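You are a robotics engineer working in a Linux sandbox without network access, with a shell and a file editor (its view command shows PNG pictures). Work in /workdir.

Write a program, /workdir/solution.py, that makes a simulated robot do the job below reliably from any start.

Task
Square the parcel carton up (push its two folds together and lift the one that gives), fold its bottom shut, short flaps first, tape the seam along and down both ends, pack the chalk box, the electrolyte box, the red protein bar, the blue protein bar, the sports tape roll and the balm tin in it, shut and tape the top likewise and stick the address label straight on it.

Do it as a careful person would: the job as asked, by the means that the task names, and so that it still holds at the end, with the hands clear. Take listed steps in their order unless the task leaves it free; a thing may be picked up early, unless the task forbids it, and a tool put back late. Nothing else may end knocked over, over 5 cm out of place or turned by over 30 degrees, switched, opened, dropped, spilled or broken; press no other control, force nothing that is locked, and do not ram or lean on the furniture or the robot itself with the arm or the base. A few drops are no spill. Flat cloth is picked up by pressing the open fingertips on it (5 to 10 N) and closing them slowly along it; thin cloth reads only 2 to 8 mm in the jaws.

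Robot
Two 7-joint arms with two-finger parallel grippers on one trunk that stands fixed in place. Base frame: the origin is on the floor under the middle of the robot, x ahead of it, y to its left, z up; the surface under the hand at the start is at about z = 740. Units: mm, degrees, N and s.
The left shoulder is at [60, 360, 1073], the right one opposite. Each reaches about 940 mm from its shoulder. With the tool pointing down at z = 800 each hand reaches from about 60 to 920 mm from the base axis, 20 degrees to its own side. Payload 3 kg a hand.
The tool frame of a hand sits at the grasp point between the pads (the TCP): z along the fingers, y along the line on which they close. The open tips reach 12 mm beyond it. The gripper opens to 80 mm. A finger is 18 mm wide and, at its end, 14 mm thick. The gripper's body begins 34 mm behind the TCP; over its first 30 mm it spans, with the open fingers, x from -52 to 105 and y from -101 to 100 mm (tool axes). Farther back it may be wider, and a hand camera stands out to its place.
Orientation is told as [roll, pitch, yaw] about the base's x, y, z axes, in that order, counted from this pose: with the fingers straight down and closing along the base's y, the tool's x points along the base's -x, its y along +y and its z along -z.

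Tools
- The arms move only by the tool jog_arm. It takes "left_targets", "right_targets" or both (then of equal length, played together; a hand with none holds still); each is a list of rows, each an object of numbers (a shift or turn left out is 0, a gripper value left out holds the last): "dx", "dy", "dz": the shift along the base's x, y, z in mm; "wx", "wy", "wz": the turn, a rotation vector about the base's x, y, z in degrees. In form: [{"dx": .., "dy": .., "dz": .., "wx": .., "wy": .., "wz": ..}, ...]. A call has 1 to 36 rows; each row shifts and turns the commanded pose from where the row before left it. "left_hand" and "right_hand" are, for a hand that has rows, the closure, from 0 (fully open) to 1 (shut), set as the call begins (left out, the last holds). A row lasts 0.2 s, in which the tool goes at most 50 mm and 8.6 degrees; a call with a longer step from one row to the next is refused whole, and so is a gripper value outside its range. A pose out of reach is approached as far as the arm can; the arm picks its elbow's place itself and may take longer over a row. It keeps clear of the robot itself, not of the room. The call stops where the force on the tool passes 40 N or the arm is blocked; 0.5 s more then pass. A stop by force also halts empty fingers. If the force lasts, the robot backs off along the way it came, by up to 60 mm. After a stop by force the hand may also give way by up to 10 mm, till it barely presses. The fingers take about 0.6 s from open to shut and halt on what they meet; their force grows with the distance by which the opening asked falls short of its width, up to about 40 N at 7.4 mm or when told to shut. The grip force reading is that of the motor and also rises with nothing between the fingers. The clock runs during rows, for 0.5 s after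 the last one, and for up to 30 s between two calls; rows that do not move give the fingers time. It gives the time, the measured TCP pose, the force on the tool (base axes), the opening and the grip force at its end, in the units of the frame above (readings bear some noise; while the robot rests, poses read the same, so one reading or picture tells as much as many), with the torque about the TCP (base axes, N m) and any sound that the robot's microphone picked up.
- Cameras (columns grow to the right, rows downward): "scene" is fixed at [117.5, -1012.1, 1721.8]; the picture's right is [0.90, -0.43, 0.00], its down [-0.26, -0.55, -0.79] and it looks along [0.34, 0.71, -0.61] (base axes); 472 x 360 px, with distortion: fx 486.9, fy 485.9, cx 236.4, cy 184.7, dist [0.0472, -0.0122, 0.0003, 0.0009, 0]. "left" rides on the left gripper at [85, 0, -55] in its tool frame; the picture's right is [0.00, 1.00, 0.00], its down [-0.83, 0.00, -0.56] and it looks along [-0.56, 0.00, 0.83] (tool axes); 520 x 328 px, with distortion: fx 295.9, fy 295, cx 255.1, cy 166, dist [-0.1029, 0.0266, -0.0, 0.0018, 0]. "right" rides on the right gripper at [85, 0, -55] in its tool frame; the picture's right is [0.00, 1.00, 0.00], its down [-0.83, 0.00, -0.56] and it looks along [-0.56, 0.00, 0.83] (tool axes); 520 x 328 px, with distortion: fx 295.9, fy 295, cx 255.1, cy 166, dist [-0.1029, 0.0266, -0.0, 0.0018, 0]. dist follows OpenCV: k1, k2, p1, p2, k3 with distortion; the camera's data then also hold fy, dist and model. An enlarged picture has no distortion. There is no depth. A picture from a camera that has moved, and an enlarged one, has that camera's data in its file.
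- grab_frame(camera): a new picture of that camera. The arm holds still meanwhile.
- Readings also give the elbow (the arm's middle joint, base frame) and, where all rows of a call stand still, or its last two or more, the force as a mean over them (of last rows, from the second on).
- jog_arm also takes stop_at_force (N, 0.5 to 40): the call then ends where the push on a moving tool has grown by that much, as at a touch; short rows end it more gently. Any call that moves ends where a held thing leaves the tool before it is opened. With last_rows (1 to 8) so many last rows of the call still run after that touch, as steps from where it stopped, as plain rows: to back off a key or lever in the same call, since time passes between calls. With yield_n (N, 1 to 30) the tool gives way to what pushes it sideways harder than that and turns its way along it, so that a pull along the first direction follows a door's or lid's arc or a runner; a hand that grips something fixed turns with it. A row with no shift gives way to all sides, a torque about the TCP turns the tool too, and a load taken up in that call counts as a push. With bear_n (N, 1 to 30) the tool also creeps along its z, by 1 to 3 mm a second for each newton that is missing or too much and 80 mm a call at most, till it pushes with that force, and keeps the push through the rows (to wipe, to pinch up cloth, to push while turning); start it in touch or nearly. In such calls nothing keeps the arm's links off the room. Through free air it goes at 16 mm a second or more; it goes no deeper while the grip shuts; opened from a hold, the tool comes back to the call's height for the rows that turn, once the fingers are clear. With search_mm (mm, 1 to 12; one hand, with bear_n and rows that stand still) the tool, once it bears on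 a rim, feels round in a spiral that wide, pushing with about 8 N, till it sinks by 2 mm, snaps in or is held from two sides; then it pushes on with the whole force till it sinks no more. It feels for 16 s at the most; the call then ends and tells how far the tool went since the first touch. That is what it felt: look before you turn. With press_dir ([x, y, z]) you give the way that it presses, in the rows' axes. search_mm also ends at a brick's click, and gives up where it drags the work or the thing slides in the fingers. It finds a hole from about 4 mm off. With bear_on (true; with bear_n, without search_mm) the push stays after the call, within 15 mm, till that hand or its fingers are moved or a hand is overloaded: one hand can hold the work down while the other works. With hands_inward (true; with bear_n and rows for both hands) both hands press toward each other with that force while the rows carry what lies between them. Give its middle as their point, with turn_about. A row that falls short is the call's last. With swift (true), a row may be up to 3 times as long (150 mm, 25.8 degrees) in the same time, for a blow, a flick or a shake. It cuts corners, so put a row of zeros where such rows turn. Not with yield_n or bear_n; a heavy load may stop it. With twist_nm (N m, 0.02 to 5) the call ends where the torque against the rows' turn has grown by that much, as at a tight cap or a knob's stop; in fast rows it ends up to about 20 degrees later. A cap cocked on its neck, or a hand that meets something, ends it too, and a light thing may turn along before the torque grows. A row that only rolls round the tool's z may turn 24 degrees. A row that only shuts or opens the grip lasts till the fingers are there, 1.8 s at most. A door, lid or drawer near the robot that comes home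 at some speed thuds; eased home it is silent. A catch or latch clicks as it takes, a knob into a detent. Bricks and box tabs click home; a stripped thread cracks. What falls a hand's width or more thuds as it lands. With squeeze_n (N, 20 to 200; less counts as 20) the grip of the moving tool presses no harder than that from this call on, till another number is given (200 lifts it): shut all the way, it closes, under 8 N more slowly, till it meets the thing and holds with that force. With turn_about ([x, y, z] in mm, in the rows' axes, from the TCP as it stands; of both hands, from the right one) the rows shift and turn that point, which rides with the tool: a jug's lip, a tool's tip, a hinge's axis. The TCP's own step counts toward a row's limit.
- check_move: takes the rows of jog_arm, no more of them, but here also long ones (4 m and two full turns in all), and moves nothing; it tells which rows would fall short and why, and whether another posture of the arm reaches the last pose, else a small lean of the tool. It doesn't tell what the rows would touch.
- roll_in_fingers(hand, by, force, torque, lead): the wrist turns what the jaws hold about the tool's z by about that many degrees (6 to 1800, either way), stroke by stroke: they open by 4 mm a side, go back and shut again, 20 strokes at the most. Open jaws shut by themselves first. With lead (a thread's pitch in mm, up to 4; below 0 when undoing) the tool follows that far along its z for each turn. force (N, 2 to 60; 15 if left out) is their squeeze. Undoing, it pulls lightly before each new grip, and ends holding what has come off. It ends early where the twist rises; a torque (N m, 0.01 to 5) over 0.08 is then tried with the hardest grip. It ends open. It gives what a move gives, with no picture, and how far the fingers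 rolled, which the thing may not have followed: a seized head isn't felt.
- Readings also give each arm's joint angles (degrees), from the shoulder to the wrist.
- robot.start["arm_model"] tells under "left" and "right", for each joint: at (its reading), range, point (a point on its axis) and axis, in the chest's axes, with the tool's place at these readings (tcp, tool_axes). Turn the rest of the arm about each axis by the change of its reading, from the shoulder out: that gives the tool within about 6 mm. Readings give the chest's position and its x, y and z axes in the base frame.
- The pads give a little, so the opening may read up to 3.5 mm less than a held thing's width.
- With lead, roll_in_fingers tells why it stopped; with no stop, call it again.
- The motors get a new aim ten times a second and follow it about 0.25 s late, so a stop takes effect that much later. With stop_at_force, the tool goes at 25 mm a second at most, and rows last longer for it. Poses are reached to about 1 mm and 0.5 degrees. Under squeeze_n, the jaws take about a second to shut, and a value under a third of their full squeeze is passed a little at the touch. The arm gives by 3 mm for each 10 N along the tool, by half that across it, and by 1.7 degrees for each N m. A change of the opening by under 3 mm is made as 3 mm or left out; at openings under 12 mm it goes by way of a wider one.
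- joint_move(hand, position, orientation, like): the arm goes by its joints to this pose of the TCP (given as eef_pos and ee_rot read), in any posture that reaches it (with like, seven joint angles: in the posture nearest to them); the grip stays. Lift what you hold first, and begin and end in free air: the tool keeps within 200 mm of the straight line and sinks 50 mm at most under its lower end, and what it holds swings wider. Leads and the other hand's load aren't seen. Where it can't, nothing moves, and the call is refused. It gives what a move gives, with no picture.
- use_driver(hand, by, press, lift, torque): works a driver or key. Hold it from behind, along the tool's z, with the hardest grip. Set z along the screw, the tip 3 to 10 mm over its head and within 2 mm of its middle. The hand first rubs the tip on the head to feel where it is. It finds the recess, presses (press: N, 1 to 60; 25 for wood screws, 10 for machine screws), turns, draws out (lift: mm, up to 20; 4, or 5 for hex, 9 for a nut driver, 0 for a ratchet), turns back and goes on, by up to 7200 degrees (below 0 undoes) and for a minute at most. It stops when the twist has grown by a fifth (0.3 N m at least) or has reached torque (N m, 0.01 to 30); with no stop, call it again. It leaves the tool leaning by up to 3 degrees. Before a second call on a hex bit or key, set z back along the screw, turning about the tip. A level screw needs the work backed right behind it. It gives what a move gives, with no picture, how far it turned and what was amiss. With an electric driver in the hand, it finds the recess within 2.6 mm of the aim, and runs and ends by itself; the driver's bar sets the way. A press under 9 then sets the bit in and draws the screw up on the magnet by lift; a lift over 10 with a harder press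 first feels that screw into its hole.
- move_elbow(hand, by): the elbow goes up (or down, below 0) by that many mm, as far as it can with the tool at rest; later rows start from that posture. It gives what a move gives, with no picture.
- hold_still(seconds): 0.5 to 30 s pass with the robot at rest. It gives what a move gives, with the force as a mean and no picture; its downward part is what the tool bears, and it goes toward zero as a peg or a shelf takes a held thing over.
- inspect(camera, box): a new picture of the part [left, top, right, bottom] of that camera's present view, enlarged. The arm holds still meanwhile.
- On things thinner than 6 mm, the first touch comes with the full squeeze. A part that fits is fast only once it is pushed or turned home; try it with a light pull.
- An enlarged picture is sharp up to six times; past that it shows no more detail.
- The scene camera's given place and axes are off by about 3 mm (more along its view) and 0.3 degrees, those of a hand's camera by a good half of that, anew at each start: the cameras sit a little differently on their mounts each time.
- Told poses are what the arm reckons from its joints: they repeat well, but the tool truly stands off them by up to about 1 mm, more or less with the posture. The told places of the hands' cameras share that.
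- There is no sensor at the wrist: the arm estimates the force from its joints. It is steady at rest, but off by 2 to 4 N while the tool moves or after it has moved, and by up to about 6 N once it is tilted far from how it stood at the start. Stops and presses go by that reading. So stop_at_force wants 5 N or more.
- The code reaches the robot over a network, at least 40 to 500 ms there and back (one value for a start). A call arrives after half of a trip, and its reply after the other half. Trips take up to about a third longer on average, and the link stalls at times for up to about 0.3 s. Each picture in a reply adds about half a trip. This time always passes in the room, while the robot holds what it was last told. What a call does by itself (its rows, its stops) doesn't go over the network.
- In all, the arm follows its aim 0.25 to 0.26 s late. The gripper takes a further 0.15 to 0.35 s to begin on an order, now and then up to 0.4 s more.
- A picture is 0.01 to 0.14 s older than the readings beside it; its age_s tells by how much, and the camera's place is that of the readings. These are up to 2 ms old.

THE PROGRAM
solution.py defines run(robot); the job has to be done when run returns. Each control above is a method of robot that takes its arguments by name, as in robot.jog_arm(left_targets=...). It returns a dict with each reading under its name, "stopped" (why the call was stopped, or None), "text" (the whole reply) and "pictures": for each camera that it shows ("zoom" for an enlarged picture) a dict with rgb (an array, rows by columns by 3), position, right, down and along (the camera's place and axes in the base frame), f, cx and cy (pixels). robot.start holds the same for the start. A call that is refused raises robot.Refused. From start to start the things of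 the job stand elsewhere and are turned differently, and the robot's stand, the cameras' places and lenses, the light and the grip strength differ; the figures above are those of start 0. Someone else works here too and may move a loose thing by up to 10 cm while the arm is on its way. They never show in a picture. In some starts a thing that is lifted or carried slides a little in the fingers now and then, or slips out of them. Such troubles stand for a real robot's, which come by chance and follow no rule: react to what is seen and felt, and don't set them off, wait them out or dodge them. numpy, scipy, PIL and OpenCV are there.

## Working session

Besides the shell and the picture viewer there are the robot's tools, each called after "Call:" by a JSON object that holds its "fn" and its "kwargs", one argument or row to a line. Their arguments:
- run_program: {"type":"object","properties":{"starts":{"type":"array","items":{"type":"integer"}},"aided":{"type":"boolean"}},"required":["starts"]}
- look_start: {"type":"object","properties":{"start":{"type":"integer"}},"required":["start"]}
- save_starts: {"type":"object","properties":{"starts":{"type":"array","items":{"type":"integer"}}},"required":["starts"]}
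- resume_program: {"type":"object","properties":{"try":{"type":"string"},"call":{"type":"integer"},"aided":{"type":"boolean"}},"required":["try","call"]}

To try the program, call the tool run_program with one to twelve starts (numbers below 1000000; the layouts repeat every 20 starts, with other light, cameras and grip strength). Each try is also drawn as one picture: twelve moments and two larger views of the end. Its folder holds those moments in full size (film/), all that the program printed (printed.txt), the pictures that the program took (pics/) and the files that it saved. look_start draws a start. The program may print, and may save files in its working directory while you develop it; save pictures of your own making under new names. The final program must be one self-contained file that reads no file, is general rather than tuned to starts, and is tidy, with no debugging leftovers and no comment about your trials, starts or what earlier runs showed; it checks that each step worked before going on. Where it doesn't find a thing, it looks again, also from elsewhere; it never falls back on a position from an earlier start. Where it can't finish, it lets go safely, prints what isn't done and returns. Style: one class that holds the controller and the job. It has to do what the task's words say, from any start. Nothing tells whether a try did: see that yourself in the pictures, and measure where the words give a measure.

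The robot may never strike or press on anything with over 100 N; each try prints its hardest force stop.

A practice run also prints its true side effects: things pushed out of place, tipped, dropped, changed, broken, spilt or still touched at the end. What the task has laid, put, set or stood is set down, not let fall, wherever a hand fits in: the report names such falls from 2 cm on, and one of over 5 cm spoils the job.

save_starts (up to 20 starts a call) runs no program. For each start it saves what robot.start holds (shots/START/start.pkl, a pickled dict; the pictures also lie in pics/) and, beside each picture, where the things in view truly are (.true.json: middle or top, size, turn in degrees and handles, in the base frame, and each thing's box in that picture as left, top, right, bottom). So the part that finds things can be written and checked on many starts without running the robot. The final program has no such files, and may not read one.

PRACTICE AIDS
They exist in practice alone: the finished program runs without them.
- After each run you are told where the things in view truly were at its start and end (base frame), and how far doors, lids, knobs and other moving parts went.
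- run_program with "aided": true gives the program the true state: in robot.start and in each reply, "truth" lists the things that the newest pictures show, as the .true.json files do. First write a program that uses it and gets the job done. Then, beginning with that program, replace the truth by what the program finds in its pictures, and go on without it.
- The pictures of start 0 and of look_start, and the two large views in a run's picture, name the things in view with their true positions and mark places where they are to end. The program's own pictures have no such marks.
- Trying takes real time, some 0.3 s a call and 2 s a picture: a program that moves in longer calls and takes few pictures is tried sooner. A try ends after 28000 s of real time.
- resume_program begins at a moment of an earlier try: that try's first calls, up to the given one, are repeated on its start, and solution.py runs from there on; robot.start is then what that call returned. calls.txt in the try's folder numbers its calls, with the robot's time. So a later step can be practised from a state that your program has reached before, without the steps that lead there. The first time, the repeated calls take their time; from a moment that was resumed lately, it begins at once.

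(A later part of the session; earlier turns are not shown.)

```bash
cd /workdir && cat src/a_head.py src/b_arm.py
```

```text
"""Erects, packs, tapes and labels a parcel carton with two arms.

Lengths are in mm, angles in degrees. A hand's pose is (place of the TCP, tool axes); a thing's pose is (x, y, yaw).
At the carton, s runs along its seam to the robot's left, and far runs across the seam, away from the robot.
"""
from collections import namedtuple
from functools import partial

import cv2
import numpy as np
from scipy.optimize import minimize
from scipy.spatial import cKDTree
from scipy.spatial.transform import Rotation

HANDS = ("left", "right")
OTHER = dict(left="right", right="left")
X, Y, Z = np.eye(3)
DOWN = np.diag([-1.0, 1.0, -1.0])   # the tool's axes at roll = pitch = yaw = 0
CAMERA = np.array([85.0, 0, -55])   # in the tool's axes
TABLE = 740.0

Arm = namedtuple("Arm", "at low high points axes tcp tool")
View = namedtuple("View", "colour warmth eye lens")
Thing = namedtuple("Thing", "shape weights patch starts bodies ground least marks", defaults=[()])
Load = namedtuple("Load", "name seat grip points width")    # the last two: its outline and its width in the jaws
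Item = namedtuple("Item", "length width height colour side floor middle reach tilt")


class Trouble(Exception):
    """A step did not work."""


# ---- geometry ----

def vec(*a):
    return np.array(a, float)


def unit(v):
    return np.asarray(v, float) / np.linalg.norm(v)


def sin(deg):
    return np.sin(np.radians(deg))


def cos(deg):
    return np.cos(np.radians(deg))


def level(deg):
    """The horizontal direction with this heading."""
    return vec(cos(deg), sin(deg), 0)


def heading(v):
    return float(np.degrees(np.arctan2(v[1], v[0])))


def wrap(deg, period=360):
    return (deg + period / 2) % period - period / 2


def rot(axis, deg):
    return Rotation.from_rotvec(unit(axis) * deg, degrees=True).as_matrix()


def frame(z, y):
    """Axes with this z, and y as near to the given one as may be."""
    z = unit(z)
    y = unit(y - z * (y @ z))
    return np.column_stack([np.cross(y, z), y, z])


def lean(toward, deg, camera_behind=True):
    """Fingers down, tips leaning toward a direction, jaws closing level; the camera ahead or behind."""
    y = np.cross(Z, toward)
    return frame(toward * sin(deg) - Z * cos(deg), y if camera_behind else -y)


def viewpoint(target, toward, slant, distance):
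    """The hand's pose in which its camera looks at a target, slanting so many degrees from plumb toward a direction."""
    tool = lean(toward, slant - 34)
    return target - (toward * sin(slant) - Z * cos(slant)) * distance - tool @ CAMERA, tool


def overlook(spot):
    """The hand's pose in which its camera looks down on a spot of the table and on what lies around that."""
    return viewpoint(spot, X, np.interp(spot[0], [450, 900], [5, 30]), 500)


def touching(spot, outward, tool):
    """The pose in which the foremost corner of the shut fingers lies on a spot of a face."""
    corner = vec(9, 14, 12) * np.clip(-tool.T @ outward / 0.15, -1, 1)
    return spot - tool @ vec(corner[0], corner[1], 12), tool


def between(a, b, step, turn):
    """How many steps lead from pose a to pose b."""
    angle = np.degrees(Rotation.from_matrix(b[1] @ a[1].T).magnitude())
    return max(1, int(np.ceil(np.linalg.norm(b[0] - a[0]) / step)), int(np.ceil(angle / turn)))


def blend(a, b, n):
    """n poses that lead evenly from a to b."""
    turn = Rotation.from_matrix(b[1] @ a[1].T).as_rotvec()
    return [(a[0] + (b[0] - a[0]) * k, Rotation.from_rotvec(turn * k).as_matrix() @ a[1])
            for k in np.arange(1, n + 1) / n]


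def shifted(pose, by):
    return pose[0] + by, pose[1]


def placed(points, pose):
    """Points given in a thing's own axes, when it stands on the table at a pose."""
    c, s = cos(pose[2]), sin(pose[2])
    return np.asarray(points) @ [[c, s, 0], [-s, c, 0], [0, 0, 1]] + (*pose[:2], TABLE)


def moved(grip, seat, goal):
    """Where a hand's grip on a thing comes to be, when that goes from one pose to another."""
    turn = rot(Z, goal[2] - seat[2])
    return vec(*goal[:2], 0) + turn @ (grip[0] - (*seat[:2], 0)), turn @ grip[1]


def block(length, width, low, high, at=(0, 0)):
    return np.array([[at[0] + i * length / 2, at[1] + j * width / 2, z]
                     for z in (low, high) for i in (-1, 1) for j in (-1, 1)], float)


def disc(diameter, low, high, at=(0, 0)):
    return np.array([level(a) * diameter / 2 + (*at, z) for z in (low, high) for a in range(0, 360, 20)])


def distance(points, bodies, pose):
    """How far points keep from a thing, whose bodies are (x, y, half length, half width, rounding, height, taper)."""
    x, y, z = np.moveaxis((points - (*pose[:2], TABLE)) @ rot(Z, pose[2]), -1, 0)
    gaps = []
    for u, v, length, width, rounding, height, taper in bodies:
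        a, b = abs(x - u) - length + taper * z, abs(y - v) - width
        beside = np.hypot(a.clip(0), b.clip(0)) + np.maximum(a, b).clip(None, 0) - rounding
        gaps.append(np.maximum(beside, z - height))
    return np.min(gaps, axis=0)


# ---- the arms: each function works on many postures at once ----

def hull(opening):
    """Points on the outside of a hand, in the tool's axes."""
    return np.vstack([block(18, opening, 12, 12), block(18, opening + 28, 12, 12), block(20, opening + 50, -20, -20),
                      *[block(50, width, -100, -37) for width in (204, 140, 70)], block(26, 36, -80, -44, (-39, 0)),
                      block(25, 25, -77, -53, (92, 0)), block(40, 176, -150, -150)[:4],
                      disc(100, -150, -150)[:18:2], disc(140, -230, -230)[:18:2]])


def wrist(pose, base):
    """Points round the underside of the wrist, which stands off from the tool's axis toward the base and inward."""
    toward = frame(pose[1][:, 2], (base - pose[0]) * (1, 1, 0))[:, 1]
    inward = unit(np.cross(Z, toward)) * np.sign(base[1])
    ring = pose[0] - 207 * pose[1][:, 2] + 88 * toward + disc(115, -55, -55)[:18:2]
    return np.vstack([ring, ring + 68 * inward])


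def read_arm(model, chest):
    low, high = np.radians(model["range"]).T
    low[3] = max(low[3], 0.4)       # the robot does not stretch an arm any farther
    return Arm(np.radians(model["at"]), low, high, np.array(model["point"]) + chest,
               np.array([unit(a) for a in model["axis"]]), np.array(model["tcp"]) + chest,
               Rotation.from_matrix(np.array(model["tool_axes"]).T).as_matrix())


def forward(arm, q):
    """The TCP, the tool's axes, and a point on and the direction of each joint's axis."""
    R, shift = np.tile(np.eye(3), (len(q), 1, 1)), np.zeros((len(q), 3))
    points, axes = [], []
    for k in range(7):
        points.append(R @ arm.points[k] + shift)
        axes.append(R @ arm.axes[k])
        turn = Rotation.from_rotvec(np.outer(q[:, k] - arm.at[k], arm.axes[k])).as_matrix()
        shift = shift + np.einsum("nij,nj->ni", R, arm.points[k] - turn @ arm.points[k])
        R = R @ turn
    return R @ arm.tcp + shift, R @ arm.tool, np.stack(points, 1), np.stack(axes, 1)


def skeleton(arm, q):
    """Points about 55 mm under the arm's skin: six by the base, four on the upper arm, then on to the hand."""
    tcp, R, points, axes = forward(arm, q)
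    back, across = R[:, :, 2], R[:, :, 1]
    inward = -axes[:, 5] * np.sign(arm.points[0, 1])
    forearm = axes[:, 4] * np.sign(arm.axes[4] @ (arm.points[4] - arm.points[3]))
    knots = [points[:, 0] - 300 * Z, points[:, 0], points[:, 3], points[:, 4] - 260 * forearm,
             points[:, 4] + 68 * inward, points[:, 4], tcp - 240 * back,
             *[tcp - 70 * back + k * across for k in (0, 55, -55)]]
    shoulder = [points[:, 0] + k * axes[:, 1] for k in (-88, 88)]
    return np.stack(shoulder + [a + (b - a) * k for a, b in zip(knots, knots[1:]) for k in (0.25, 0.5, 0.75, 1)], 1)


def solve(arm, pose, q, rounds, gap):
    """Postures near q for the pose, and the room they leave to the joint limits, to the arm itself and by gap()."""
    for k in range(rounds + 1):
        tcp, R, points, axes = forward(arm, q)
        miss = np.hstack([(pose[0] - tcp) / 300, Rotation.from_matrix(pose[1] @ R.transpose(0, 2, 1)).as_rotvec()])
        if k == rounds:
            break
        J = np.concatenate([np.cross(axes, tcp[:, None] - points) / 300, axes], 2).transpose(0, 2, 1)
        inverse = J.transpose(0, 2, 1) @ np.linalg.inv(J @ J.transpose(0, 2, 1) + 1e-3 * np.eye(6))
        dq = (inverse @ miss[..., None])[..., 0]
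        if k < rounds - 3:
            away = np.exp((arm.low - q) / 0.3) - np.exp((q - arm.high) / 0.3)
            dq += 0.1 * ((np.eye(7) - inverse @ J) @ away[..., None])[..., 0]
        dq *= np.minimum(1, 0.4 / np.maximum(1e-9, abs(dq).max(1)))[:, None]
        q = np.clip(q + dq, arm.low, arm.high)
    room = np.degrees(np.minimum(q - arm.low, arm.high - q)).min(1)
    room -= np.maximum(0, 300 * np.linalg.norm(miss, axis=1) - 2)
    own = skeleton(arm, q)
    folded = np.linalg.norm(own[:, 17:, None] - own[:, None, :6], axis=3).min((1, 2))
    elbow_up = points[:, 3, 2] - points[:, 0, 2]
    return q, np.min([room, gap(own[:, 10:]) / 2, (folded - 120) / 2, elbow_up / 2], axis=0)


def best_posture(arm, path, near, gap, keep):
    """The room that the best posture leaves along a path, and that posture at its first pose.

    With keep, only postures of the same kind as near are tried.
    """
    seeds = np.random.default_rng(0).uniform(0.6 * arm.low, 0.6 * arm.high, (24, 7))
    seeds[:, :3] = seeds[:, :3] * 0.6 + vec(0, 0.5, 0)
    if keep:
        seeds = near + 0.2 * seeds[:8]
    first, room = solve(arm, path[0], np.vstack([near, seeds]), 30, gap)
    if not keep:    # a wrist that is stuck at one end of its range may do better from the other
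        first[:, 6] = np.where(first[:, 6] > arm.high[6] - 0.05, arm.low[6] + 0.3, first[:, 6])
        first, room = solve(arm, path[0], first, 15, gap)
    q = first
    for a, b in zip(path, path[1:]):
        for pose in blend(a, b, between(a, b, 80, 20)):
            q, now = solve(arm, pose, q, 6, gap)
            room = np.minimum(room, now)
    best = np.argmax(np.minimum(room, 35) - 2 * abs(first - near)[:, :5].sum(1) - 20 * (first[:, 1] < -0.8))
    return room[best], first[best]
```

```bash
cd /workdir && cat src/c_see.py
```

```text
# ---- seeing ----

TINTS = {   # log(red / green) and log(blue / green), once the camera's cast is taken out
    "table": [(-0.22, 0.115), (-0.29, 0.14)],
    "grey": [(0, 0)],
    "card": [(0.19, -0.275), (0.25, -0.4)],
    "red": [(0.3, 0), (0.6, 0), (1, -0.05)],
    "green": [(-0.25, -0.2), (-0.5, -0.35), (-0.8, -0.6)],
    "blue": [(-0.25, 0.3), (-0.45, 0.48), (-0.75, 0.58)],
    "purple": [(0.2, 0.3), (0.28, 0.6)],
    "yellow": [(0.12, -0.6), (0.17, -0.9), (0.2, -1.4)],
    "orange": [(0.35, -0.6), (0.42, -0.85)],
    "white": [], "black": [], "hidden": []}
COLOURS = list(TINTS)
FINGER = [block(25, 21, -12, 13, (0, 7)), np.vstack([block(25, 18, -12, 0, (0, 10)), block(28, 28, -40, -25, (0, 18))])]


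def tints(picture):
    """A picture's lens, and the tint and the lightness of each pixel once it is freed of distortion."""
    K = np.array([[picture["f"], 0, picture["cx"]], [0, picture["fy"], picture["cy"]], [0, 0, 1]])
    rgb = cv2.undistort(picture["rgb"], K, np.array(picture["dist"]))
    logs = np.log(cv2.GaussianBlur(rgb.astype(np.float32), (0, 0), 0.9) + 4)
    return K, logs[..., ::2] - logs[..., 1:2], logs[..., 1]


def rise(profile):
    """Where a profile rises most steeply."""
    slope = np.gradient(profile)
    around = np.argmax(slope[3:-3]) + np.arange(7)
    return np.average(around, weights=slope[around].clip(0) ** 2 + 1e-9)


def calibrate(pictures):
    """A hand camera's colour cast, the table's lightness in it, and how far it sits off its given place.

    The pictures show the table, which is their coldest colour, and the wide open fingers with their dark tips.
    """
    lenses, tint, light = map(np.array, zip(*map(tints, pictures)))
    warmth = tint[..., 0] - tint[..., 1]
    table = abs(warmth - np.percentile(warmth, 20)) < 0.1
    (f, _, cx), (_, _, cy) = lenses[0][:2]
    mean = np.exp(light).mean(0)

    def span(centre, a, b):
        return slice(int(centre + f * a), int(centre + f * b))

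    rows, left, right = span(cy, 0.23, 0.345), span(cx, -0.44, -0.31), span(cx, 0.31, 0.45)
    top = rows.start + np.mean([rise(-mean[rows, span(cx, a, a + 0.05)].mean(1)) for a in (-0.5, 0.45)])
    profile = mean[span(top, 0.065, 0.1)].mean(0)
    left, right = left.start + rise(profile[left]), right.start + rise(-profile[right])
    depth = 75.8 * f / (right - left)
    off = vec((cx - (left + right) / 2) * depth / f, 26.9 - (top - cy) * (depth - 3) / f, 100 - depth)
    return np.median(tint[table], axis=0) - TINTS["table"][0], np.median(light[table]), off * (abs(off).max() < 6)


def sort_colours(picture, calibration, hand, opening):
    """A view: the picture of a hand at a pose, with each pixel sorted under one of the colours."""
    cast, lightness, off = calibration
    K, tint, light = tints(picture)
    kinds, samples = zip(*[(k, t) for k, name in enumerate(COLOURS) for t in TINTS[name]])
    colour = np.array(kinds, np.uint8)[((tint[:, :, None] - cast - samples) ** 2).sum(3).argmin(2)]
    grey = colour == COLOURS.index("grey")
    colour[grey & (light > lightness + 0.3)] = COLOURS.index("white")
    dark = light + tint[..., 0].clip(0) < lightness - 1.5
    colour[dark | grey & (light < lightness - 0.6)] = COLOURS.index("black")
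    axes = np.array([picture["right"], picture["down"], picture["along"]])
    view = View(colour, tint[..., 0] - tint[..., 1], picture["position"] + off @ axes, K @ axes)
    for side in (1, -1):
        for part in FINGER:
            outline = project(view, hand[0] + ((part + Y * opening / 2) * (1, side, 1)) @ hand[1].T)
            cv2.fillConvexPoly(colour, cv2.convexHull(outline.astype(np.int32)), COLOURS.index("hidden"))
    return view


def carried(view, now, then):
    """A hand's view, as if the hand and what it holds were still at an earlier pose."""
    turn = then[1] @ now[1].T
    return view._replace(eye=then[0] + turn @ (view.eye - now[0]), lens=view.lens @ turn.T)


def project(view, points):
    p = (points - view.eye) @ view.lens.T
    return p[..., :2] / np.maximum(p[..., 2:], 5)


def ground(view, pixels, height):
    """Where the rays of these pixels meet the level at a height over the table."""
    rays = np.c_[pixels, np.ones(len(pixels))] @ np.linalg.inv(view.lens).T
    return view.eye + rays * (TABLE + height - view.eye[2]) / np.minimum(rays[:, 2:], -0.05)


def sight_line(view, pose):
    """The lowest points of the line from the middle of a pose to a view's eye."""
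    foot = vec(*pose[:2], TABLE + 8)
    return foot + np.outer(range(0, 50, 8), (view.eye - foot) / (view.eye - foot)[2])


def shows(view, *colours):
    return np.isin(view.colour, [COLOURS.index(c) for c in colours])


def patches(view, colours, height, least, most):
    """The places, at a height, of the largest patches in these colours whose area in square mm lies in a range."""
    mask = cv2.morphologyEx(shows(view, *colours).astype(np.uint8), cv2.MORPH_OPEN, np.ones((3, 3)))
    stats, middles = cv2.connectedComponentsWithStats(mask)[2:]
    places = ground(view, middles[1:], height)
    areas = stats[1:, 4] * abs(np.cross(*[ground(view, middles[1:] + d, height) - places for d in np.eye(2)])[:, 2])
    return [places[k] for k in np.argsort(-areas) if least < areas[k] < most][:8]


def silhouette(view, parts, pose):
    """A window of a view around convex parts at a pose, and how far they cover each pixel in it, up to 255."""
    outlines = [project(view, placed(part, pose)) for part in parts]
    points, size = np.vstack(outlines), view.colour.shape[::-1]
    low = np.clip(points.min(0) - 8, 0, np.subtract(size, 1)).astype(int)
    high = np.clip(points.max(0) + 9, low + 1, size).astype(int)
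    cover = np.zeros((high - low)[::-1], np.uint8)
    for outline in outlines:
        cv2.fillConvexPoly(cover, cv2.convexHull(((outline - low) * 16).astype(np.int32)), 255, cv2.LINE_AA, 4)
    return np.s_[low[1]:high[1], low[0]:high[0]], cover


def share(view, parts, pose, *colours):
    """How much of what is seen of convex parts at a pose shows these colours."""
    window, cover = silhouette(view, parts, pose)
    seen = (cover > 127) & ~shows(view, "hidden")[window]
    return shows(view, *colours)[window][seen].sum() / (seen.sum() + 20)


def taped(view, stations, pose):
    """How much warmer the carton's colour is on the seam's line than beside it, at (along, height) stations."""
    points = [[(along, across, height) for across in (-58, -46, -12, -6, 6, 12, 46, 58)] for along, height in stations]
    warmth = cv2.remap(view.warmth, project(view, placed(points, pose)).astype(np.float32), None, cv2.INTER_LINEAR)
    return warmth[:, 2:6].mean(1) - warmth[:, [0, 1, 6, 7]].mean(1)


def fit(views, thing, guess, rigid=False):
    """Moves a thing's silhouette from a guess to where it covers its colours best.

    Gives the quality of the match, up to 1, and the pose; what follows the yaw in it are the shape's arguments,
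    which a rigid fit leaves as they are.
    """
    values = np.array([thing.weights[c] for c in COLOURS], np.float32)
    evidence = [cv2.GaussianBlur(values[view.colour], (0, 0), 1) for view in views]

    def cost(free):
        pose = np.r_[free, guess[len(free):]]
        parts = thing.shape(*pose[3:])
        found = [silhouette(view, parts, pose) for view in views]
        return abs(pose - guess).sum() - sum((e[w] * cover).sum() for e, (w, cover) in zip(evidence, found)) / 255

    free = vec(*guess[:3 if rigid else None])
    for size in (12, -6, 3, -1.5):
        simplex = free + size * np.vstack([0 * free, np.eye(len(free))])
        free = minimize(cost, free, method="Nelder-Mead",
                        options=dict(initial_simplex=simplex, xatol=abs(size) / 12, fatol=np.inf)).x
    pose = np.r_[free, guess[len(free):]]
    right = wrong = 0
    for view, e in zip(views, evidence):
        window, cover = silhouette(view, thing.shape(*pose[3:]), pose)
        inside = cover > 127
        ring = (cv2.dilate(cover, np.ones((15, 15))) > 127) & (cv2.dilate(cover, np.ones((3, 3))) < 128)
        right += e[window][inside].clip(0).sum()
        wrong += -e[window][inside].clip(None, 0).sum() + e[window][ring].clip(0).sum()
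    return right / (right + wrong + 40), pose


def search(view, thing):
    """All matches of a thing in a view, as fit gives them; a small thing must be in full view and lie on the table."""
    matches = []
    for place in patches(view, *thing.patch):
        for start in thing.starts:
            quality, pose = fit([view], thing, np.r_[place[:2] + start[:2], start[2:]])
            if thing.ground:
                points = project(view, placed(np.vstack(thing.shape()), pose))
                whole = points.min() > 0 and (points < view.colour.shape[::-1]).all()
                window, cover = silhouette(view, thing.shape(), pose)
                hidden, floor = shows(view, "hidden")[window], shows(view, "table", "card")[window]
                beside = (cover < 128) & ~hidden
                quality *= whole * (hidden[cover > 127].sum() < 0.2 * (cover > 127).sum())
                quality *= min(1, floor[beside].sum() / (beside.sum() + 1) / thing.ground)
            else:
                quality *= abs(pose[2] - start[2]) < 60
            for part, *colours in thing.marks:
                quality *= min(1, 2 * share(view, [part], pose, *colours))
            matches.append((quality, pose))
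    return matches


def table_corners(views):
    """The near right and the far left corner of the table, as far as views show it within reach."""
    grid = np.moveaxis(np.mgrid[250:1050:10, -700:700:10, TABLE:TABLE + 1][..., 0], 0, -1)
    bare = np.zeros(grid.shape[:2], np.uint8)
    for view in views:
        mask = cv2.morphologyEx(shows(view, "table").astype(np.uint8), cv2.MORPH_OPEN, np.ones((7, 7)))
        bare |= cv2.remap(mask, project(view, grid).astype(np.float32), None, cv2.INTER_NEAREST)
    labels, stats = cv2.connectedComponentsWithStats(bare, connectivity=4)[1:3]
    return np.percentile(grid[labels == 1 + np.argmax(stats[1:, 4]), :2], [1, 99], axis=0)


# ---- the things ----

ON_LEGS, UPRIGHT = 189, 105         # the height of the carton's upper hinges: on its open top flaps, or on its bottom
GUN_GRIP = vec(-45, -17.5, 29)      # in the gun's axes: x toward the roller, y toward the blade's side
GUN_ROLLER = vec(141.5, -50.5, 29)
GUN_TOOL = rot(Y, -24) @ np.diag([1.0, -1.0, -1.0])
GUN_HULL = np.vstack([disc(116, 0, 58, (35, 8.5))[::3], block(26, 26, 0, 56, GUN_ROLLER[:2]),
                      [(-155, -17, 12), (-100, -17, 12), (90, -20, 0)]])
GUN_HAND = GUN_GRIP + hull(50) @ GUN_TOOL.T
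BRACE_POSTURE = (-30, 42, 65, 105, -3, 68, -116)
TAPE_POSTURE = (-86, 58, 98, 131, -112, 16, 70)
PARK_POSTURE = (10, -38, -4, 135, 6, 78, -64)

# The items go on two piles, one on each side of the seam: floor is the height that one lies at, middle and reach
# are how far its middle and the TCP are off the seam, and tilt is how far the fingers lean toward the near wall.
ITEMS = {
    "chalk box": Item(70, 50, 34, "white", 1, 4, 46, 23, -3),
    "electrolyte box": Item(82, 46, 26, "green", -1, 4, 38, 38, 12),
    "red protein bar": Item(90, 32, 19, "red", -1, 30, 36, 37, 12),
    "blue protein bar": Item(90, 32, 19, "blue", -1, 49, 36, 37, 12),
    "sports tape roll": Item(52, 52, 25, "purple", 1, 38, 40, 36, 10),
    "balm tin": Item(52, 52, 22, "yellow", 1, 63, 40, 38, 12)}


def weights(rest, **given):
    """How much each colour speaks for a thing."""
    return {**dict.fromkeys(COLOURS, rest), "table": -1, "hidden": 0, **given}


def tube(slant, height):
    """The four walls of the carton, sheared to a slant and standing on end."""
    corners = [121.5 * i * X + 87.5 * j * level(slant) for i, j in ((1, 1), (1, -1), (-1, -1), (-1, 1))]
    return [np.array([a, b, a + Z * height, b + Z * height]) for a, b in zip(corners, corners[1:] + corners[:1])]


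def lying_tube(slant):
    return [wall[:, [0, 2, 1]] + (0, -135.5, 1.5 + 87.5 * sin(slant)) for wall in tube(slant, 271)]


def flap(top, outward, angle):
    """The flap on the side with this heading, folded in by an angle."""
    reach, width = (121.5, 170) if outward % 180 == 0 else (87, 240)
    out, side = level(outward), level(outward + 90)
    return np.array([out * reach + side * k * width / 2 + Z * (top - 2) + r * (Z * cos(angle) - out * sin(angle))
                     for k in (-1, 1) for r in (0, 85)])


def open_carton(top, *angles):
    """The walls, with the near and the far flap and, if there are four angles, the left and the right one."""
    see_through = top == ON_LEGS and len(angles) == 4
    walls = tube(90, top - 2) if see_through else [block(246, 177, 0, top - 2)]
    return walls + [flap(top, *both) for both in zip((90, 270, 0, 180), angles)]


def carton(shape, starts, length, width, height):
    return Thing(shape, weights(-0.2, card=1, orange=0.3, yellow=0), (["card"], height / 2, 15000, 1e6), starts,
                 [(0, 0, length / 2, width / 2, 0, height, 0)], 0, 0.85)


def item(it, on_edge=False):
    round_one = it.length == it.width
    part = disc(it.length, 0, it.height) if round_one else block(it.length, it.width, 0, it.height)
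    body = (0, 0, it.length / 2, it.height) if round_one else (it.length / 2, it.width / 2, 0, it.height)
    if on_edge:
        part, body = part[:, [0, 2, 1]] + (0, -it.height / 2, it.width / 2), (it.length / 2, it.height / 2, 0, it.width)
    printed = dict(white=0, grey=int(it.colour == "white"), black=0)
    return Thing(lambda: [part], weights(-1, **{**printed, it.colour: 1}), ([it.colour], it.height / 2, 300, 12000),
                 [(0, 0, yaw) for yaw in ((0,) if round_one and not on_edge else (0, 60, 120))],
                 [(0, 0, *body, 0)], 0.6, 0.76 if it.colour == "white" else 0.65)


def barrier(height):
    """All that lies to the right of a line, up to a height."""
    return Thing(None, None, None, [], [(0, -500, 2000, 500, 0, height, 0)], 0, 0)


def around(x, y):
    """Guesses for a thing's pose at any yaw, from a patch that lies at this place on it."""
    return [(*-placed((x, y, 0), (0, 0, yaw))[:2], yaw) for yaw in range(0, 360, 45)]


def fallen_gun(handle, bodies, least, *marks):
    x, y, height = handle.mean(0)
    return Thing(lambda: [handle], weights(-1, red=1), (["red"], height, 1000, 9000), around(x, y), bodies, 0.01, least,
                 marks)


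FLAT = carton(lambda: [block(410, 101, 0, 9), block(404, 271, 0, 9)], [(0, 0, -90)], 410, 271, 12)
LYING_TUBE = carton(lying_tube, [(0, 0, -90, 45)], 370, 271, 150)
STANDING_TUBE = carton(partial(tube, height=271), [(0, 0, 115, 50), (0, 0, 115, 90)], 330, 180, 271)
ON_ITS_SIDE = carton(lambda: [block(246, 189, 0, 177)], [(0, 0, -70)], 246, 189, 177)
OPEN = {top: carton(partial(open_carton, top), [(0, 0, 115, 0, 0, 0, 0)], 246, 177, top + 84)
        for top in (ON_LEGS, UPRIGHT)}
HALF_OPEN = {top: thing._replace(starts=[(0, 0, 115, 0, 0)]) for top, thing in OPEN.items()}
SHUT = {top: carton(lambda top=top: [block(246, 177, 0, top)], [(0, 0, 115)], 246, 177, top) for top in OPEN}
THINGS = {
    "carton": FLAT,
    "tape gun": Thing(lambda: [disc(75, 53, 54, (35, 8.5)), block(130, 21, 12, 46, (-87, -17.5))],
                      weights(-0.5, red=1), (["red"], 53, 3000, 9000), [(-35, -8, 0)],
                      [(-88, -17.5, 65, 11, 0, 46, 0), (35, 8.5, 0, 0, 55, 56, 0), (135, -42, 8, 8, 12, 55, 0)],
                      0.2, 0.85),
    "label": Thing(lambda: [block(114, 76, 75, 75)], weights(-1, white=1, grey=-0.1), (["white"], 75, 3000, 12000),
                   [(0, 0, 0)], [(26, 0, 59, 60, 0, 75, 0), (0, 0, 57, 38, 0, 75, 0)], 0.05, 0.9),
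    "leaflet": Thing(lambda: [np.vstack([block(0, 420, 0, 0, (-96, 0)), block(0, 420, 265, 265)])],
                     weights(0, white=1, card=0.5, orange=0.5), (["white"], 0, 15000, 1e6), [(0, 0, 0)],
                     [(0, 0, 96, 215, 0, 265, 0.36)], 0, 0.92),
    **{name: item(it) for name, it in ITEMS.items()},
    "left bench": barrier(170), "right bench": barrier(170), "wall": barrier(2000)}

OVERTURNED = fallen_gun(
    block(110, 21, 12, 46, (-98, 17.5)), [(x, -y, *size) for x, y, *size in THINGS["tape gun"].bodies], 0.58,
    (block(110, 36, 57, 57, (30, 2)), "grey", "white"), (block(44, 14, 50, 50, (35, -48)), "orange", "red", "card"))
ON_EDGE = fallen_gun(
    block(126, 34, 10, 32, (-88, 0)), [(35, 0, 55, 28, 0, 105, 0), (0, 0, 155, 28, 0, 60, 0)], 0.76,
    (block(70, 36, 90, 90, (35, 0)), "orange"), (block(30, 30, 105, 105, (35, 0)), "orange", "card"))
NOSE_DOWN = fallen_gun(
    block(126, 34, 7, 28, (-88, 0)) @ rot(Y, 50).T + Z * 87,
    [(-68, 0, 25, 28, 0, 200, 0), (25, 0, 118, 28, 0, 125, 0)], 0.76, (block(70, 36, 60, 60, (85, 0)), "orange"))
UPTURNED_TIN = THINGS["balm tin"]._replace(weights=weights(-1, white=1, grey=1, yellow=1, black=0), least=0.8,
                                           patch=(["white", "grey"], 22, 1000, 4000))
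TIN_ON_RIM = item(ITEMS["balm tin"], True)._replace(
    weights=weights(-1, yellow=1, white=1, grey=1, card=0, black=0), patch=(["yellow"], 26, 120, 6000),
    starts=around(0, -5), least=0.55, marks=[(block(30, 8, 48, 48, (0, 6)), "white", "grey")])
FORMS = {   # how a thing may lie after a fall; the first is the right way
    "tape gun": [THINGS["tape gun"]._replace(starts=around(35, 8.5) + around(-10, 0), least=0.75),
                 OVERTURNED, ON_EDGE, NOSE_DOWN],
    **{name: [THINGS[name], item(it, True)] for name, it in ITEMS.items()}}
FORMS["balm tin"] += [TIN_ON_RIM, UPTURNED_TIN]
HELD_GUN = THINGS["tape gun"]._replace(shape=lambda sag: [part - Z * sag for part in THINGS["tape gun"].shape()])
STUCK_LABEL = THINGS["label"]._replace(shape=lambda: [block(114, 76, UPRIGHT, UPRIGHT)])

SURVEY = [((480, 400), (480, -400)), ((760, 380), (740, -80)), ((700, 60), (700, -460))]   # for each hand to look at
SHOULDERS = dict(left=vec(60, 360, 1073), right=vec(60, -360, 1073))
BEST_SITE = vec(520, -20, TABLE)
OUTLINE = np.vstack([block(246, width, 0, 0) for width in (177, 90, 0)] + [block(120, 177, 0, 0)])
WORK_ROOM = np.vstack([   # the outermost places of the carton and of the hands at work on it, in its axes
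    block(364, 132, 0, 0), block(310, 166, 0, 0), block(250, 196, 0, 0), block(120, 196, 0, 0),
    *[block(60, width, 42, 42, (-200, 0)) for width in (60, 140, 210)],
    [(-262, -88, 55), (-275, 112, 65), (-387, -95, 111), (-376, -148, 217), (-251, -189, 182), (-175, -189, 160),
     (-124, -189, 207), (48, -206, 113)]])
SEAM = 117                          # the heading of the seam that suits both arms
RAKES = [   # the ways to lean the hand, from a stroke's heading
    (180, 30, False), (180, 22, True), (90, 22, True), (-90, 22, True), (90, 52, False), (-90, 52, False)]


def reaching_hand(pose):
    """The hand that takes an item at a pose: the left one, as far to the right as it reaches with ease."""
    return "right" if pose[1] < np.interp(pose[0], (600, 750), (-150, 0)) else "left"


def grips(name, pose):
    """The ways to take an item at a pose by its narrow sides."""
    it = ITEMS[name]
    ways = [level(pose[2] + turn) for turn in range(0, 360, 180 if it.length > it.width else 30)]
    middle = vec(*pose[:2], TABLE + max(it.height - 4, 17))
    return [(middle - toward * (it.middle - it.reach), lean(toward, it.tilt)) for toward in ways]


def by_the_end(pose, camera_behind):
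    """The grip on the end of the overturned gun's handle."""
    return placed((-135, 17.5, 29), pose), lean(level(pose[2]), 25, camera_behind)


def leeway(name, pose, sites, seam=SEAM, work=WORK_ROOM, form=OPEN[UPRIGHT]):
    """How far a thing at a pose keeps from the work at each site, and the hand that takes it from the carton there."""
    hand = placed(GUN_HAND, pose)
    if name in ITEMS:
        middle, shoulder = placed(Z * 20, pose), SHOULDERS[reaching_hand(pose)]
        leaning = lean(unit((middle - shoulder) * (1, 1, 0)), 20)
        hand = np.vstack([placed(disc(190, 60, 60)[:18], pose),
                          *[wrist((middle, tool), shoulder) for tool in (DOWN, leaning)]])
    hand = hand - sites[:, None] * (1, 1, 0)
    return np.minimum(distance(sites[:, None] + work @ rot(Z, seam).T, THINGS[name].bodies, pose).min(1) - 5,
                      distance(hand, form.bodies, (0, 0, seam)).min(1) - 5)
```

```bash
cd /workdir && sed -n 1,470p src/d_job.py
```

```text
class Packer:
    """Drives the robot through the job."""

    def __init__(self, robot):
        self.robot = robot
        self.last = robot.start
        chest = np.array(self.last["chest position"], float)
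        self.arms = {h: read_arm(self.last["arm_model"][h], chest) for h in HANDS}
        self.aim = {h: self.pose(h) for h in HANDS}         # where each hand was last told to go
        self.loads = {}                                     # what each hand carries
        self.packing = "left"                               # the hand that handles the items at present
        self.dropped = set()                                # the items that may have got into the carton
        self.fallen = set()                                 # what has slipped out and has not been seen since
        self.cameras = {}
        self.things = dict(THINGS)
        self.poses = {}                                     # where each thing on the table was seen last
        self.site = BEST_SITE                               # where the carton is worked on
        self.corners = None                                 # of the table
        self.gun_home = None                                # where the gun belongs, while it is away from there
        self.gun_seat = None                                # where it was lifted last
        self.taped = False                                  # whether a strip is laid and has yet to be checked

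    def steps(self):
        return [("find the things", self.survey),
                ("make room", self.make_room),
                ("open the carton", self.open_up),
                ("square it", self.square_up),
                ("fold the bottom shut", partial(self.fold, ON_LEGS)),
                ("tape the bottom", partial(self.seal, ON_LEGS)),
                ("keep the room free", self.make_room),
                ("turn the carton over", self.turn_over),
                *[("pack the " + name, partial(self.pack, name)) for name in ITEMS],
                ("fold the top shut", partial(self.fold, UPRIGHT)),
                ("tape the top", partial(self.seal, UPRIGHT)),
                ("take the label", self.take_label),
                ("stick the label on", self.stick_label),
                ("put the tape gun back", self.return_gun)]

    def run(self):
        steps = self.steps()
        for k, (what, step) in enumerate(steps):
            self.trace("== " + what)
            for tries_left in reversed(range(6)):
                try:
                    for hand in HANDS:
                        self.unload(hand)
                    step()
                    break
                except Exception as why:                    # whatever goes wrong, the hands have to get clear
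                    print(f"Trouble in trying to {what}: {why}")
                    self.trouble()
                    self.get_clear(not tries_left)
            else:
                return print("Not done: " + ", ".join(what for what, _ in steps[k:]) + ".")
        print("The parcel is packed, taped and labelled.")

    def get_clear(self, for_good):
        """Draws the hands back and sets their loads down, so that a step can begin anew or the work can end.

        The left hand goes last, since it may hold the carton against the pull of the tape.
        """
        unload = partial(self.unload, for_good=for_good)
        for clear, hand in [(self.back_off, "right"), (unload, "right"), (self.back_off, "left"), (unload, "left"),
                            (self.park, "right"), (self.park, "left")]:
            try:
                clear(hand)
            except (Trouble, self.robot.Refused) as why:
                print(f"The {hand} hand does not get clear: {why}")

    def unload(self, hand, for_good=False):
        """Sets down what a hand still carries; the label stays in it as long as the work goes on."""
        if self.holds(hand) and (for_good or self.loads[hand].name != "label"):
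            self.put_back(hand)

    # ---- moving ----

    def pose(self, hand):
        turn = Rotation.from_euler("xyz", self.last[hand + "_ee_rot"], degrees=True)
        return np.array(self.last[hand + "_eef_pos"], float), turn.as_matrix() @ DOWN

    def opening(self, hand):
        return float(self.last[hand + "_opening"])

    def joints(self, hand):
        return np.radians(self.last[hand + "_joint angles"])

    def move(self, step=45, turn=8, jaws=None, may_stop=False, **options):
        """Takes the hands through lists of poses together; jaws gives openings in mm. Tells why it stopped, if so."""
        ways = {h: options.pop(h) for h in HANDS if h in options}
        ways = {h: way if isinstance(way, list) else [way] for h, way in ways.items()}
        paths = {h: [self.aim[h]] for h in ways}
        for k in range(max(map(len, ways.values()))):
            goals = {h: way[min(k, len(way) - 1)] for h, way in ways.items()}
            n = max(between(paths[h][-1], goals[h], step, turn) for h in ways)
            for h in ways:
                paths[h] += blend(paths[h][-1], goals[h], n)
        for h, opening in (jaws or {}).items():
            options[h + "_hand"] = float(np.clip(1 - opening / 80, 0, 1))
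        for k in range(0, len(next(iter(paths.values()))) - 1, 36):
            for h, path in paths.items():
                options[h + "_targets"] = [self.row(a, b) for a, b in zip(path[k:k + 36], path[k + 1:k + 37])]
            self.last = self.robot.jog_arm(**options)
            short = [line for line in self.last["text"].splitlines() if "out of reach" in line or "would meet" in line]
            why = self.last["stopped"] or "".join(short)
            if why:
                self.aim.update({h: self.pose(h) for h in ways})
                if may_stop:
                    return why
                raise Trouble(why)
        self.aim.update({h: path[-1] for h, path in paths.items()})
        return None

    @staticmethod
    def row(a, b):
        turn = Rotation.from_matrix(b[1] @ a[1].T).as_rotvec(degrees=True)
        return dict(zip(("dx", "dy", "dz", "wx", "wy", "wz"), map(float, np.r_[b[0] - a[0], turn])))

    def nudge(self, hand, by, **options):
        return self.move(**{hand: shifted(self.aim[hand], by)}, **options)

    def set_jaws(self, hand, opening, rows=4, **options):
        """Opens or shuts the jaws, waits for them and gives their opening."""
        self.move(**{hand: [self.aim[hand]] * rows}, jaws={hand: opening}, **options)
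        return self.opening(hand)

    def wait(self, seconds):
        self.last = self.robot.hold_still(seconds=float(seconds))

    def room(self, points, *ignored):
        """How far points keep from the things on the table."""
        gaps = [distance(points, self.things[name].bodies, pose)
                for name, pose in self.poses.items() if name not in ignored]
        return np.min([np.full(points.shape[:-1], 1e3), *gaps], axis=0)

    def hand_room(self, hand, pose, opening, *ignored):
        points = np.vstack([pose[0] + hull(opening) @ pose[1].T, wrist(pose, self.arms[hand].points[0])])
        return self.room(points, *ignored).min()

    def raised(self, hand, pose, height):
        """A pose that much higher and, where the arm would have to fold tightly, farther from the shoulder."""
        wrist = (pose[0] - 210 * pose[1][:, 2] - self.arms[hand].points[0]) * (1, 1, 0)
        outward = max(0, 360 - np.linalg.norm(wrist)) * np.interp(height, [45, 130], [0, 1])
        return shifted(pose, Z * height + unit(wrist) * outward)

    def other_arm(self, hand):
        return skeleton(self.arms[OTHER[hand]], self.joints(OTHER[hand])[None])[0]

    def plan(self, hand, path, like=None):
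        """The room that an arm has along a path, and the posture to begin it in; like asks for one of that kind."""
        def gap(limbs):
            apart = np.linalg.norm(limbs[:, :, None] - other, axis=3).min((1, 2))
            return np.minimum(apart - 120, self.room(limbs[:, :16]).min(1) - 45)

        other = self.other_arm(hand)[slice(None) if like is None else slice(2, 6)]
        near = self.joints(hand) if like is None else np.radians(like)
        return best_posture(self.arms[hand], path, near, gap, like is not None)

    def outline(self, hand):
        """Points on a hand and on its load, in the tool's axes."""
        return np.vstack([hull(self.opening(hand)), *[self.loads[h].points for h in self.loads if h == hand]])

    def clearance(self, hand, q):
        """How far a hand and its load keep, in each posture, from the things on the table and from the arms."""
        tcp, R = forward(self.arms[hand], q)[:2]
        points = tcp[:, None] + self.outline(hand) @ R.transpose(0, 2, 1)
        limbs = np.vstack([self.other_arm(hand), skeleton(self.arms[hand], q[:1])[0, 2:6]])
        gaps = np.min([points[..., 2] - TABLE - 40, self.room(points), cKDTree(limbs).query(points)[0] - 70], axis=0)
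        return np.minimum(gaps.min(1), self.room(skeleton(self.arms[hand], q)[:, 10:26]).min(1) - 50)

    def detour(self, hand, start, goal):
        """Postures that lead from start to goal, with a bulge where the even way would graze something."""
        arm, rng = self.arms[hand], np.random.default_rng(0)
        wanted = min(35, *self.clearance(hand, np.array([start, goal]))) - 5

        def spare(bulges):
            vias = [np.clip(start + (goal - start) * k + bulges, arm.low + 0.1, arm.high - 0.1) for k in (0.2, 0.8)]
            stops = [start + 0 * bulges, *vias, goal + 0 * bulges]
            q = np.concatenate([np.linspace(a, b, n) for a, b, n in zip(stops, stops[1:], (6, 14, 6))])
            return self.clearance(hand, q.reshape(-1, 7)).reshape(len(q), -1).min(0), np.stack(vias, 1)

        best = np.zeros((1, 7))
        if spare(best)[0][0] > wanted:
            return [goal]
        for spread in (0.3, 0.2, 0.1):
            bulges = np.vstack([best, best + rng.normal(0, spread, (60, 7))])
            room, vias = spare(bulges)
            k = np.argmax(np.minimum(room, wanted) - 15 * np.linalg.norm(bulges, axis=1))
            best = bulges[k:k + 1]
        if room[k] < wanted - 10: self.trace("swing%d" % room[k])
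        if room[k] < min(wanted, 0) - 15:
            raise Trouble(f"the {hand} hand finds no free way")
        return [*vias[k], goal]

    def swing(self, hand, path, like=None, jog=False):
        """Goes through free air to the first pose of a path, in a posture that suits the whole path."""
        if not jog and between(self.aim[hand], path[0], 15, 8) > 1:
            room, posture = self.plan(hand, path, like)
            self.planned(hand, room, path)
            if room < -60:
                raise Trouble(f"the {hand} arm does not reach")
            for stop in self.detour(hand, self.joints(hand), posture):
                self.turn_joints(hand, stop)
        self.move(**{hand: path[0]})

    def turn_joints(self, hand, goal, halvings=3):
        """Moves the joints evenly to a posture; a way that the robot finds too curved is taken in parts."""
        tcp, R = forward(self.arms[hand], goal[None])[:2]
        try:
            self.last = self.robot.joint_move(
                hand=hand, position=tcp[0].tolist(), like=np.degrees(goal).tolist(),
                orientation=Rotation.from_matrix(R[0] @ DOWN).as_euler("xyz", degrees=True).tolist())
        except self.robot.Refused as why:
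            if not halvings:
                raise Trouble(str(why))
            self.turn_joints(hand, (self.joints(hand) + goal) / 2, halvings - 1)
            return self.turn_joints(hand, goal, halvings - 1)
        self.aim[hand] = self.pose(hand)
        if self.last["stopped"]:
            raise Trouble(self.last["stopped"])

    def park(self, *hands):
        """Takes hands aside, to where they watch the carton."""
        for hand in hands:
            side = 1 if hand == "left" else -1
            self.swing(hand, [viewpoint(self.site + Z * 150, level(-70 * side), 48, 560)], PARK_POSTURE)

    def back_off(self, hand):
        """Draws a hand back and up from where it works; what it does not carry, it lets go."""
        self.aim[hand] = self.pose(hand)
        if hand in self.loads:
            self.set_jaws(hand, 0, may_stop=True)
        else:
            self.set_jaws(hand, max(40, self.opening(hand) + 16), squeeze_n=200, may_stop=True)
        if self.aim[hand][0][2] < TABLE + 330:
            self.nudge(hand, -50 * self.aim[hand][1][:, 2] + Z * 10, step=10, may_stop=True)
            self.nudge(hand, Z * 90, step=20, may_stop=True)

    # ---- carrying ----

    def lift(self, hand, name, grip, points, width):
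        """Lifts the thing of this width that a hand has gripped; the points outline it in its own axes."""
        seat = self.poses[name]
        self.loads[hand] = Load(name, seat, grip, (placed(points, seat) - grip[0]) @ grip[1], width)
        if not self.holds(hand):
            raise Trouble(f"the {name} is not in the fingers")
        del self.poses[name]
        self.move(**{hand: shifted(grip, Z * 30)}, step=6)
        self.move(**{hand: [self.raised(hand, grip, h) for h in (60, 150)]}, step=20)

    def holds(self, hand):
        """Tells if a hand has a load; one that has slipped out is to be looked for below the hand."""
        if hand in self.loads and abs(self.opening(hand) - self.loads[hand].width) > 6:
            load = self.loads.pop(hand)
            self.poses[load.name] = load.seat + (self.pose(hand)[0] - load.grip[0]) * (1, 1, 0)
            self.fallen.add(load.name)
        return hand in self.loads

    def release(self, hand, opening):
        self.set_jaws(hand, min(80, opening), squeeze_n=200)
        del self.loads[hand]

    def put_back(self, hand, seat=None):
        """Sets what a hand carries down where it was taken, or else at a pose."""
        load = self.loads[hand]
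        seat = load.seat if seat is None else seat
        grip = moved(load.grip, load.seat, seat)
        self.swing(hand, [self.raised(hand, grip, h) for h in (140, 45, 0)])
        self.move(**{hand: shifted(grip, Z * 60)}, stop_at_force=14)
        self.move(**{hand: shifted(grip, -Z * 2)}, step=3, stop_at_force=12, may_stop=True)
        self.release(hand, load.width + 30)
        self.poses[load.name] = seat
        self.move(**{hand: shifted(grip, Z * 45)}, step=12)
        self.move(**{hand: self.raised(hand, grip, 130)})

    def bear_on(self, hand, touch, goal):
        """Presses a hand's fingertips on a thing, from the pose where they touch it, to slide that toward a goal."""
        self.swing(hand, [shifted(touch, Z * 60), touch, goal])
        self.move(**{hand: shifted(touch, Z * 20)}, stop_at_force=14)
        self.move(**{hand: shifted(touch, Z * 4)}, step=4, stop_at_force=14)
        for _ in range(12):
            self.nudge(hand, -Z * 1.2)
            if self.last[hand + "_wrist_force"][2] > 12:
                self.trace("pressed")
                return
        raise Trouble("the fingertips find no hold")

    def drag(self, hand, name, touch, shift):
        self.bear_on(hand, touch, shifted(touch, shift))
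        self.nudge(hand, shift, step=5)
        self.trace("slid")
        self.nudge(hand, Z * 50, step=10)
        self.poses[name] = self.poses[name] + shift

    def drag_carton(self, along, height, shift):
        centre, length, _ = self.place("carton")
        tool = lean(length * np.sign(-length[1]), 0)
        self.set_jaws("left", 66)
        self.drag("left", "carton", touching(centre + length * along + Z * height, Z, tool), shift)

    # ---- looking ----

    def snap(self, hand):
        return self.robot.grab_frame(camera=hand)["pictures"][hand]

    def look(self, hand):
        return sort_colours(self.snap(hand), self.cameras[hand], self.pose(hand), self.opening(hand))

    def place(self, name):
        """A thing's middle on the table, the direction of its length, and the direction to the right of that."""
        x, y, yaw = self.poses[name][:3]
        return vec(x, y, TABLE), level(yaw), level(yaw - 90)

    def expect(self, thing, *shape, at=None):
        """Notes the form that the carton should have now and, if it was moved, its middle and yaw."""
        pose = self.poses["carton"][:3] if at is None else (*at[0][:2], at[1])
        self.things["carton"], self.poses["carton"] = thing, vec(*pose, *shape)

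    def sight(self, name, views, rigid=True):
        """Looks for a thing in views, first where it was seen last; notes its pose and tells if it was found."""
        forms = FORMS[name] if name in self.fallen else [self.things[name]]
        tracked = name in self.poses and name not in self.fallen
        nearby = (*fit(views, forms[0], self.poses[name], rigid), forms[0]) if tracked else (0, None, forms[0])
        matches = [nearby] if nearby[0] >= forms[0].least else [
            (quality, pose, form) for form in forms for view in views for quality, pose in search(view, form)
            if self.room(sight_line(view, pose), name).min() > 0]
        self.seen(name, matches + [nearby], views)
        matches = [match for match in matches if match[0] >= match[2].least]
        if name in ITEMS and nearby[0] > 0.55 and self.is_at(name, nearby[1]):     # dim in the hand's shadow
            matches.append(nearby)
        if matches:
            _, self.poses[name], self.things[name] = max(matches, key=lambda m: m[0] + 0.06 * (m[2] is forms[0]))
            self.fallen.discard(name)
        return bool(matches)

    def find(self, name, *hands, rigid=True):
        """Looks for a thing from where these hands are, and if need be with the last of them from elsewhere."""
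        if name not in self.fallen and self.sight(name, [self.look(h) for h in hands], rigid):
            return
        hand = hands[-1]
        side = 1 if hand == "left" else -1
        spots = [self.place(name)[0]] if name in self.poses else []
        for spot in spots + [vec(x, y * side, TABLE) for y in (330, 100, 520, -80) for x in (680, 450, 820)]:
            if self.plan(hand, [overlook(spot)])[0] > 8:
                self.swing(hand, [overlook(spot)])
                if self.sight(name, [self.look(hand)], rigid):
                    return
        raise Trouble(f"the {name} is not to be found")

    def is_at(self, name, pose):
        return abs(self.poses[name] - pose)[:3].max() < 12

    def sightings(self, name, *hands):
        """Gives a thing's place, to go toward, again and again till a look from there shows that it has stayed."""
        for _ in range(5):
            before = self.poses[name]
            yield self.place(name)
            self.find(name, *hands)
            if self.is_at(name, before):
                yield self.place(name)
                return
        raise Trouble(f"the {name} does not stay in one place")

    def approach(self, hand, name, grasp):
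        """Brings a hand close over a thing and gives its grip; begins anew if the thing moves.

        grasp() picks the grip and the poses that are to follow it.
        """
        for trust in (False, True, True):
            for _ in self.sightings(name, hand):
                seat, (grip, *onward) = self.poses[name], grasp()
                self.swing(hand, [self.raised(hand, grip, h) for h in (130, 45, 0)] + onward)
            self.move(**{hand: shifted(grip, Z * 45)}, stop_at_force=14)
            if (self.sight(name, [self.look(hand)]) or trust) and self.is_at(name, seat):
                return moved(grip, seat, self.poses[name])
            self.move(**{hand: self.raised(hand, grip, 130)})
        raise Trouble(f"the {name} does not stay in one place")

    def watch(self):
        """Has both hands stand back and look at the carton; gives the numbers of its shape."""
        self.park(*HANDS)
        self.find("carton", *HANDS, rigid=False)
        return self.poses["carton"][3:]

    def survey(self):
        """Looks the table over, calibrates the hands' cameras, finds all things and chooses where to work."""
        shots = {h: [] for h in HANDS}
        for spots in SURVEY:
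            self.move(**{h: viewpoint(vec(*spot, TABLE), X, np.interp(spot[0], [450, 900], [5, 25]), 560)
                         for h, spot in zip(HANDS, spots)}, jaws=dict(left=80, right=80))
            for h in HANDS:
                shots[h].append((self.snap(h), self.pose(h)))
        self.cameras = {h: calibrate([picture for picture, _ in shots[h]]) for h in HANDS}
        views = [sort_colours(picture, self.cameras[h], pose, 80) for h in HANDS for picture, pose in shots[h]]
        for name in ("carton", "tape gun", "leaflet", "label", *reversed(ITEMS)):
            if not self.sight(name, views) and name != "leaflet":
                self.find(name, "left" if name in ITEMS else "right")
        self.corners = table_corners(views)
        self.fence()
        self.choose_site()

    def fence(self):
        """Notes what bounds the table: the wall behind all things, and the benches next door with what is on them."""
        self.poses["wall"] = vec(max(self.corners[1, 0], *[pose[0] + 150 for pose in self.poses.values()]), 0, 90)
        self.poses["right bench"] = vec(0, self.corners[0, 1] - 30, 0)
        self.poses["left bench"] = vec(0, self.corners[1, 1] + 100, 180)

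    # ---- after a fall ----

    def recover(self, name):
        """Finds a thing that has slipped out of a hand and, if it has landed badly, lays it right."""
        if self.things[name].shape is not THINGS[name].shape:
            self.fallen.add(name)
        for _ in range(5):
            if name in self.fallen:
                hand = self.hand_for(name)
                self.set_jaws(hand, 80)
                self.find(name, hand)
            if self.things[name].shape not in (THINGS[name].shape, OVERTURNED.shape):
                if not self.make_way(name):
                    self.topple(self.hand_for(name), name)
            elif name == "tape gun" and self.gun_access(self.poses[name]) < -4:
                self.free_gun()
            elif self.things[name] is OVERTURNED:
                self.flip_gun()
            else:
                return
            self.fallen.add(name)
        raise Trouble(f"the {name} does not come to lie the right way")

    def hand_for(self, name):
        """The hand that is to handle a thing."""
        if name not in ITEMS:
            return "right"
        self.pack_with(reaching_hand(self.poses[name]) if name in self.poses else "left")
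        return self.packing

    def pack_with(self, hand):
        if hand != self.packing:
            self.park(self.packing)
        self.packing = hand

    def topple(self, hand, name):
        """Pinches a thing that stands on its edge by its top, and tilts it as far as the table lets the hand go."""
        def way(side, camera_behind):
            foot = centre + along * ahead + across * side * half + Z * 4
            arc = [(foot + turn @ (Z * (height + 2) - across * side * half), turn @ lean(along, 0, camera_behind))
                   for turn in (rot(along, side * angle) for angle in range(0, 71, 2))]
            arc = [pose for pose in arc if (pose[0] + hull(2 * half) @ pose[1].T)[:, 2].min() > TABLE + 2.5]
            return [self.raised(hand, arc[0], 130), shifted(arc[0], -Z * 4), *arc[::-4][::-1],
                    shifted(arc[-1], -40 * arc[-1][1][:, 2])]

        def merit(how):
            landing = placed(np.vstack(thing.shape()) * (1, 1, 0.1), self.poses[name]) + across * how[0] * height
            right_way = 8 * how[0] * ((thing is NOSE_DOWN) - (thing is ON_EDGE or thing is TIN_ON_RIM))
            return (min(20, self.plan(hand, way(*how))[0]) + min(10, self.hand_room(hand, way(*how)[-2], 60, name))
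                    + min(10, self.room(landing, name).min(), (landing[:, :2] - self.corners[0]).min()) + right_way)

        thing = self.things[name]
        ahead, _, _, half, _, height, _ = thing.bodies[0]
        self.set_jaws(hand, 2 * half + 30)
        for centre, along, across in self.sightings(name, hand):
            poses = way(*max([(side, behind) for side in (1, -1) for behind in (True, False)], key=merit))
            if self.hand_room(hand, poses[1], 2 * half + 30, name) < -12:
                if name in ITEMS and self.rake(name, -60):
                    return
                raise Trouble(f"the hand has no room at the {name}")
            self.swing(hand, poses)
        self.move(**{hand: shifted(poses[1], Z * 30)}, stop_at_force=14)
        self.move(**{hand: poses[1]}, step=8, stop_at_force=14)
```

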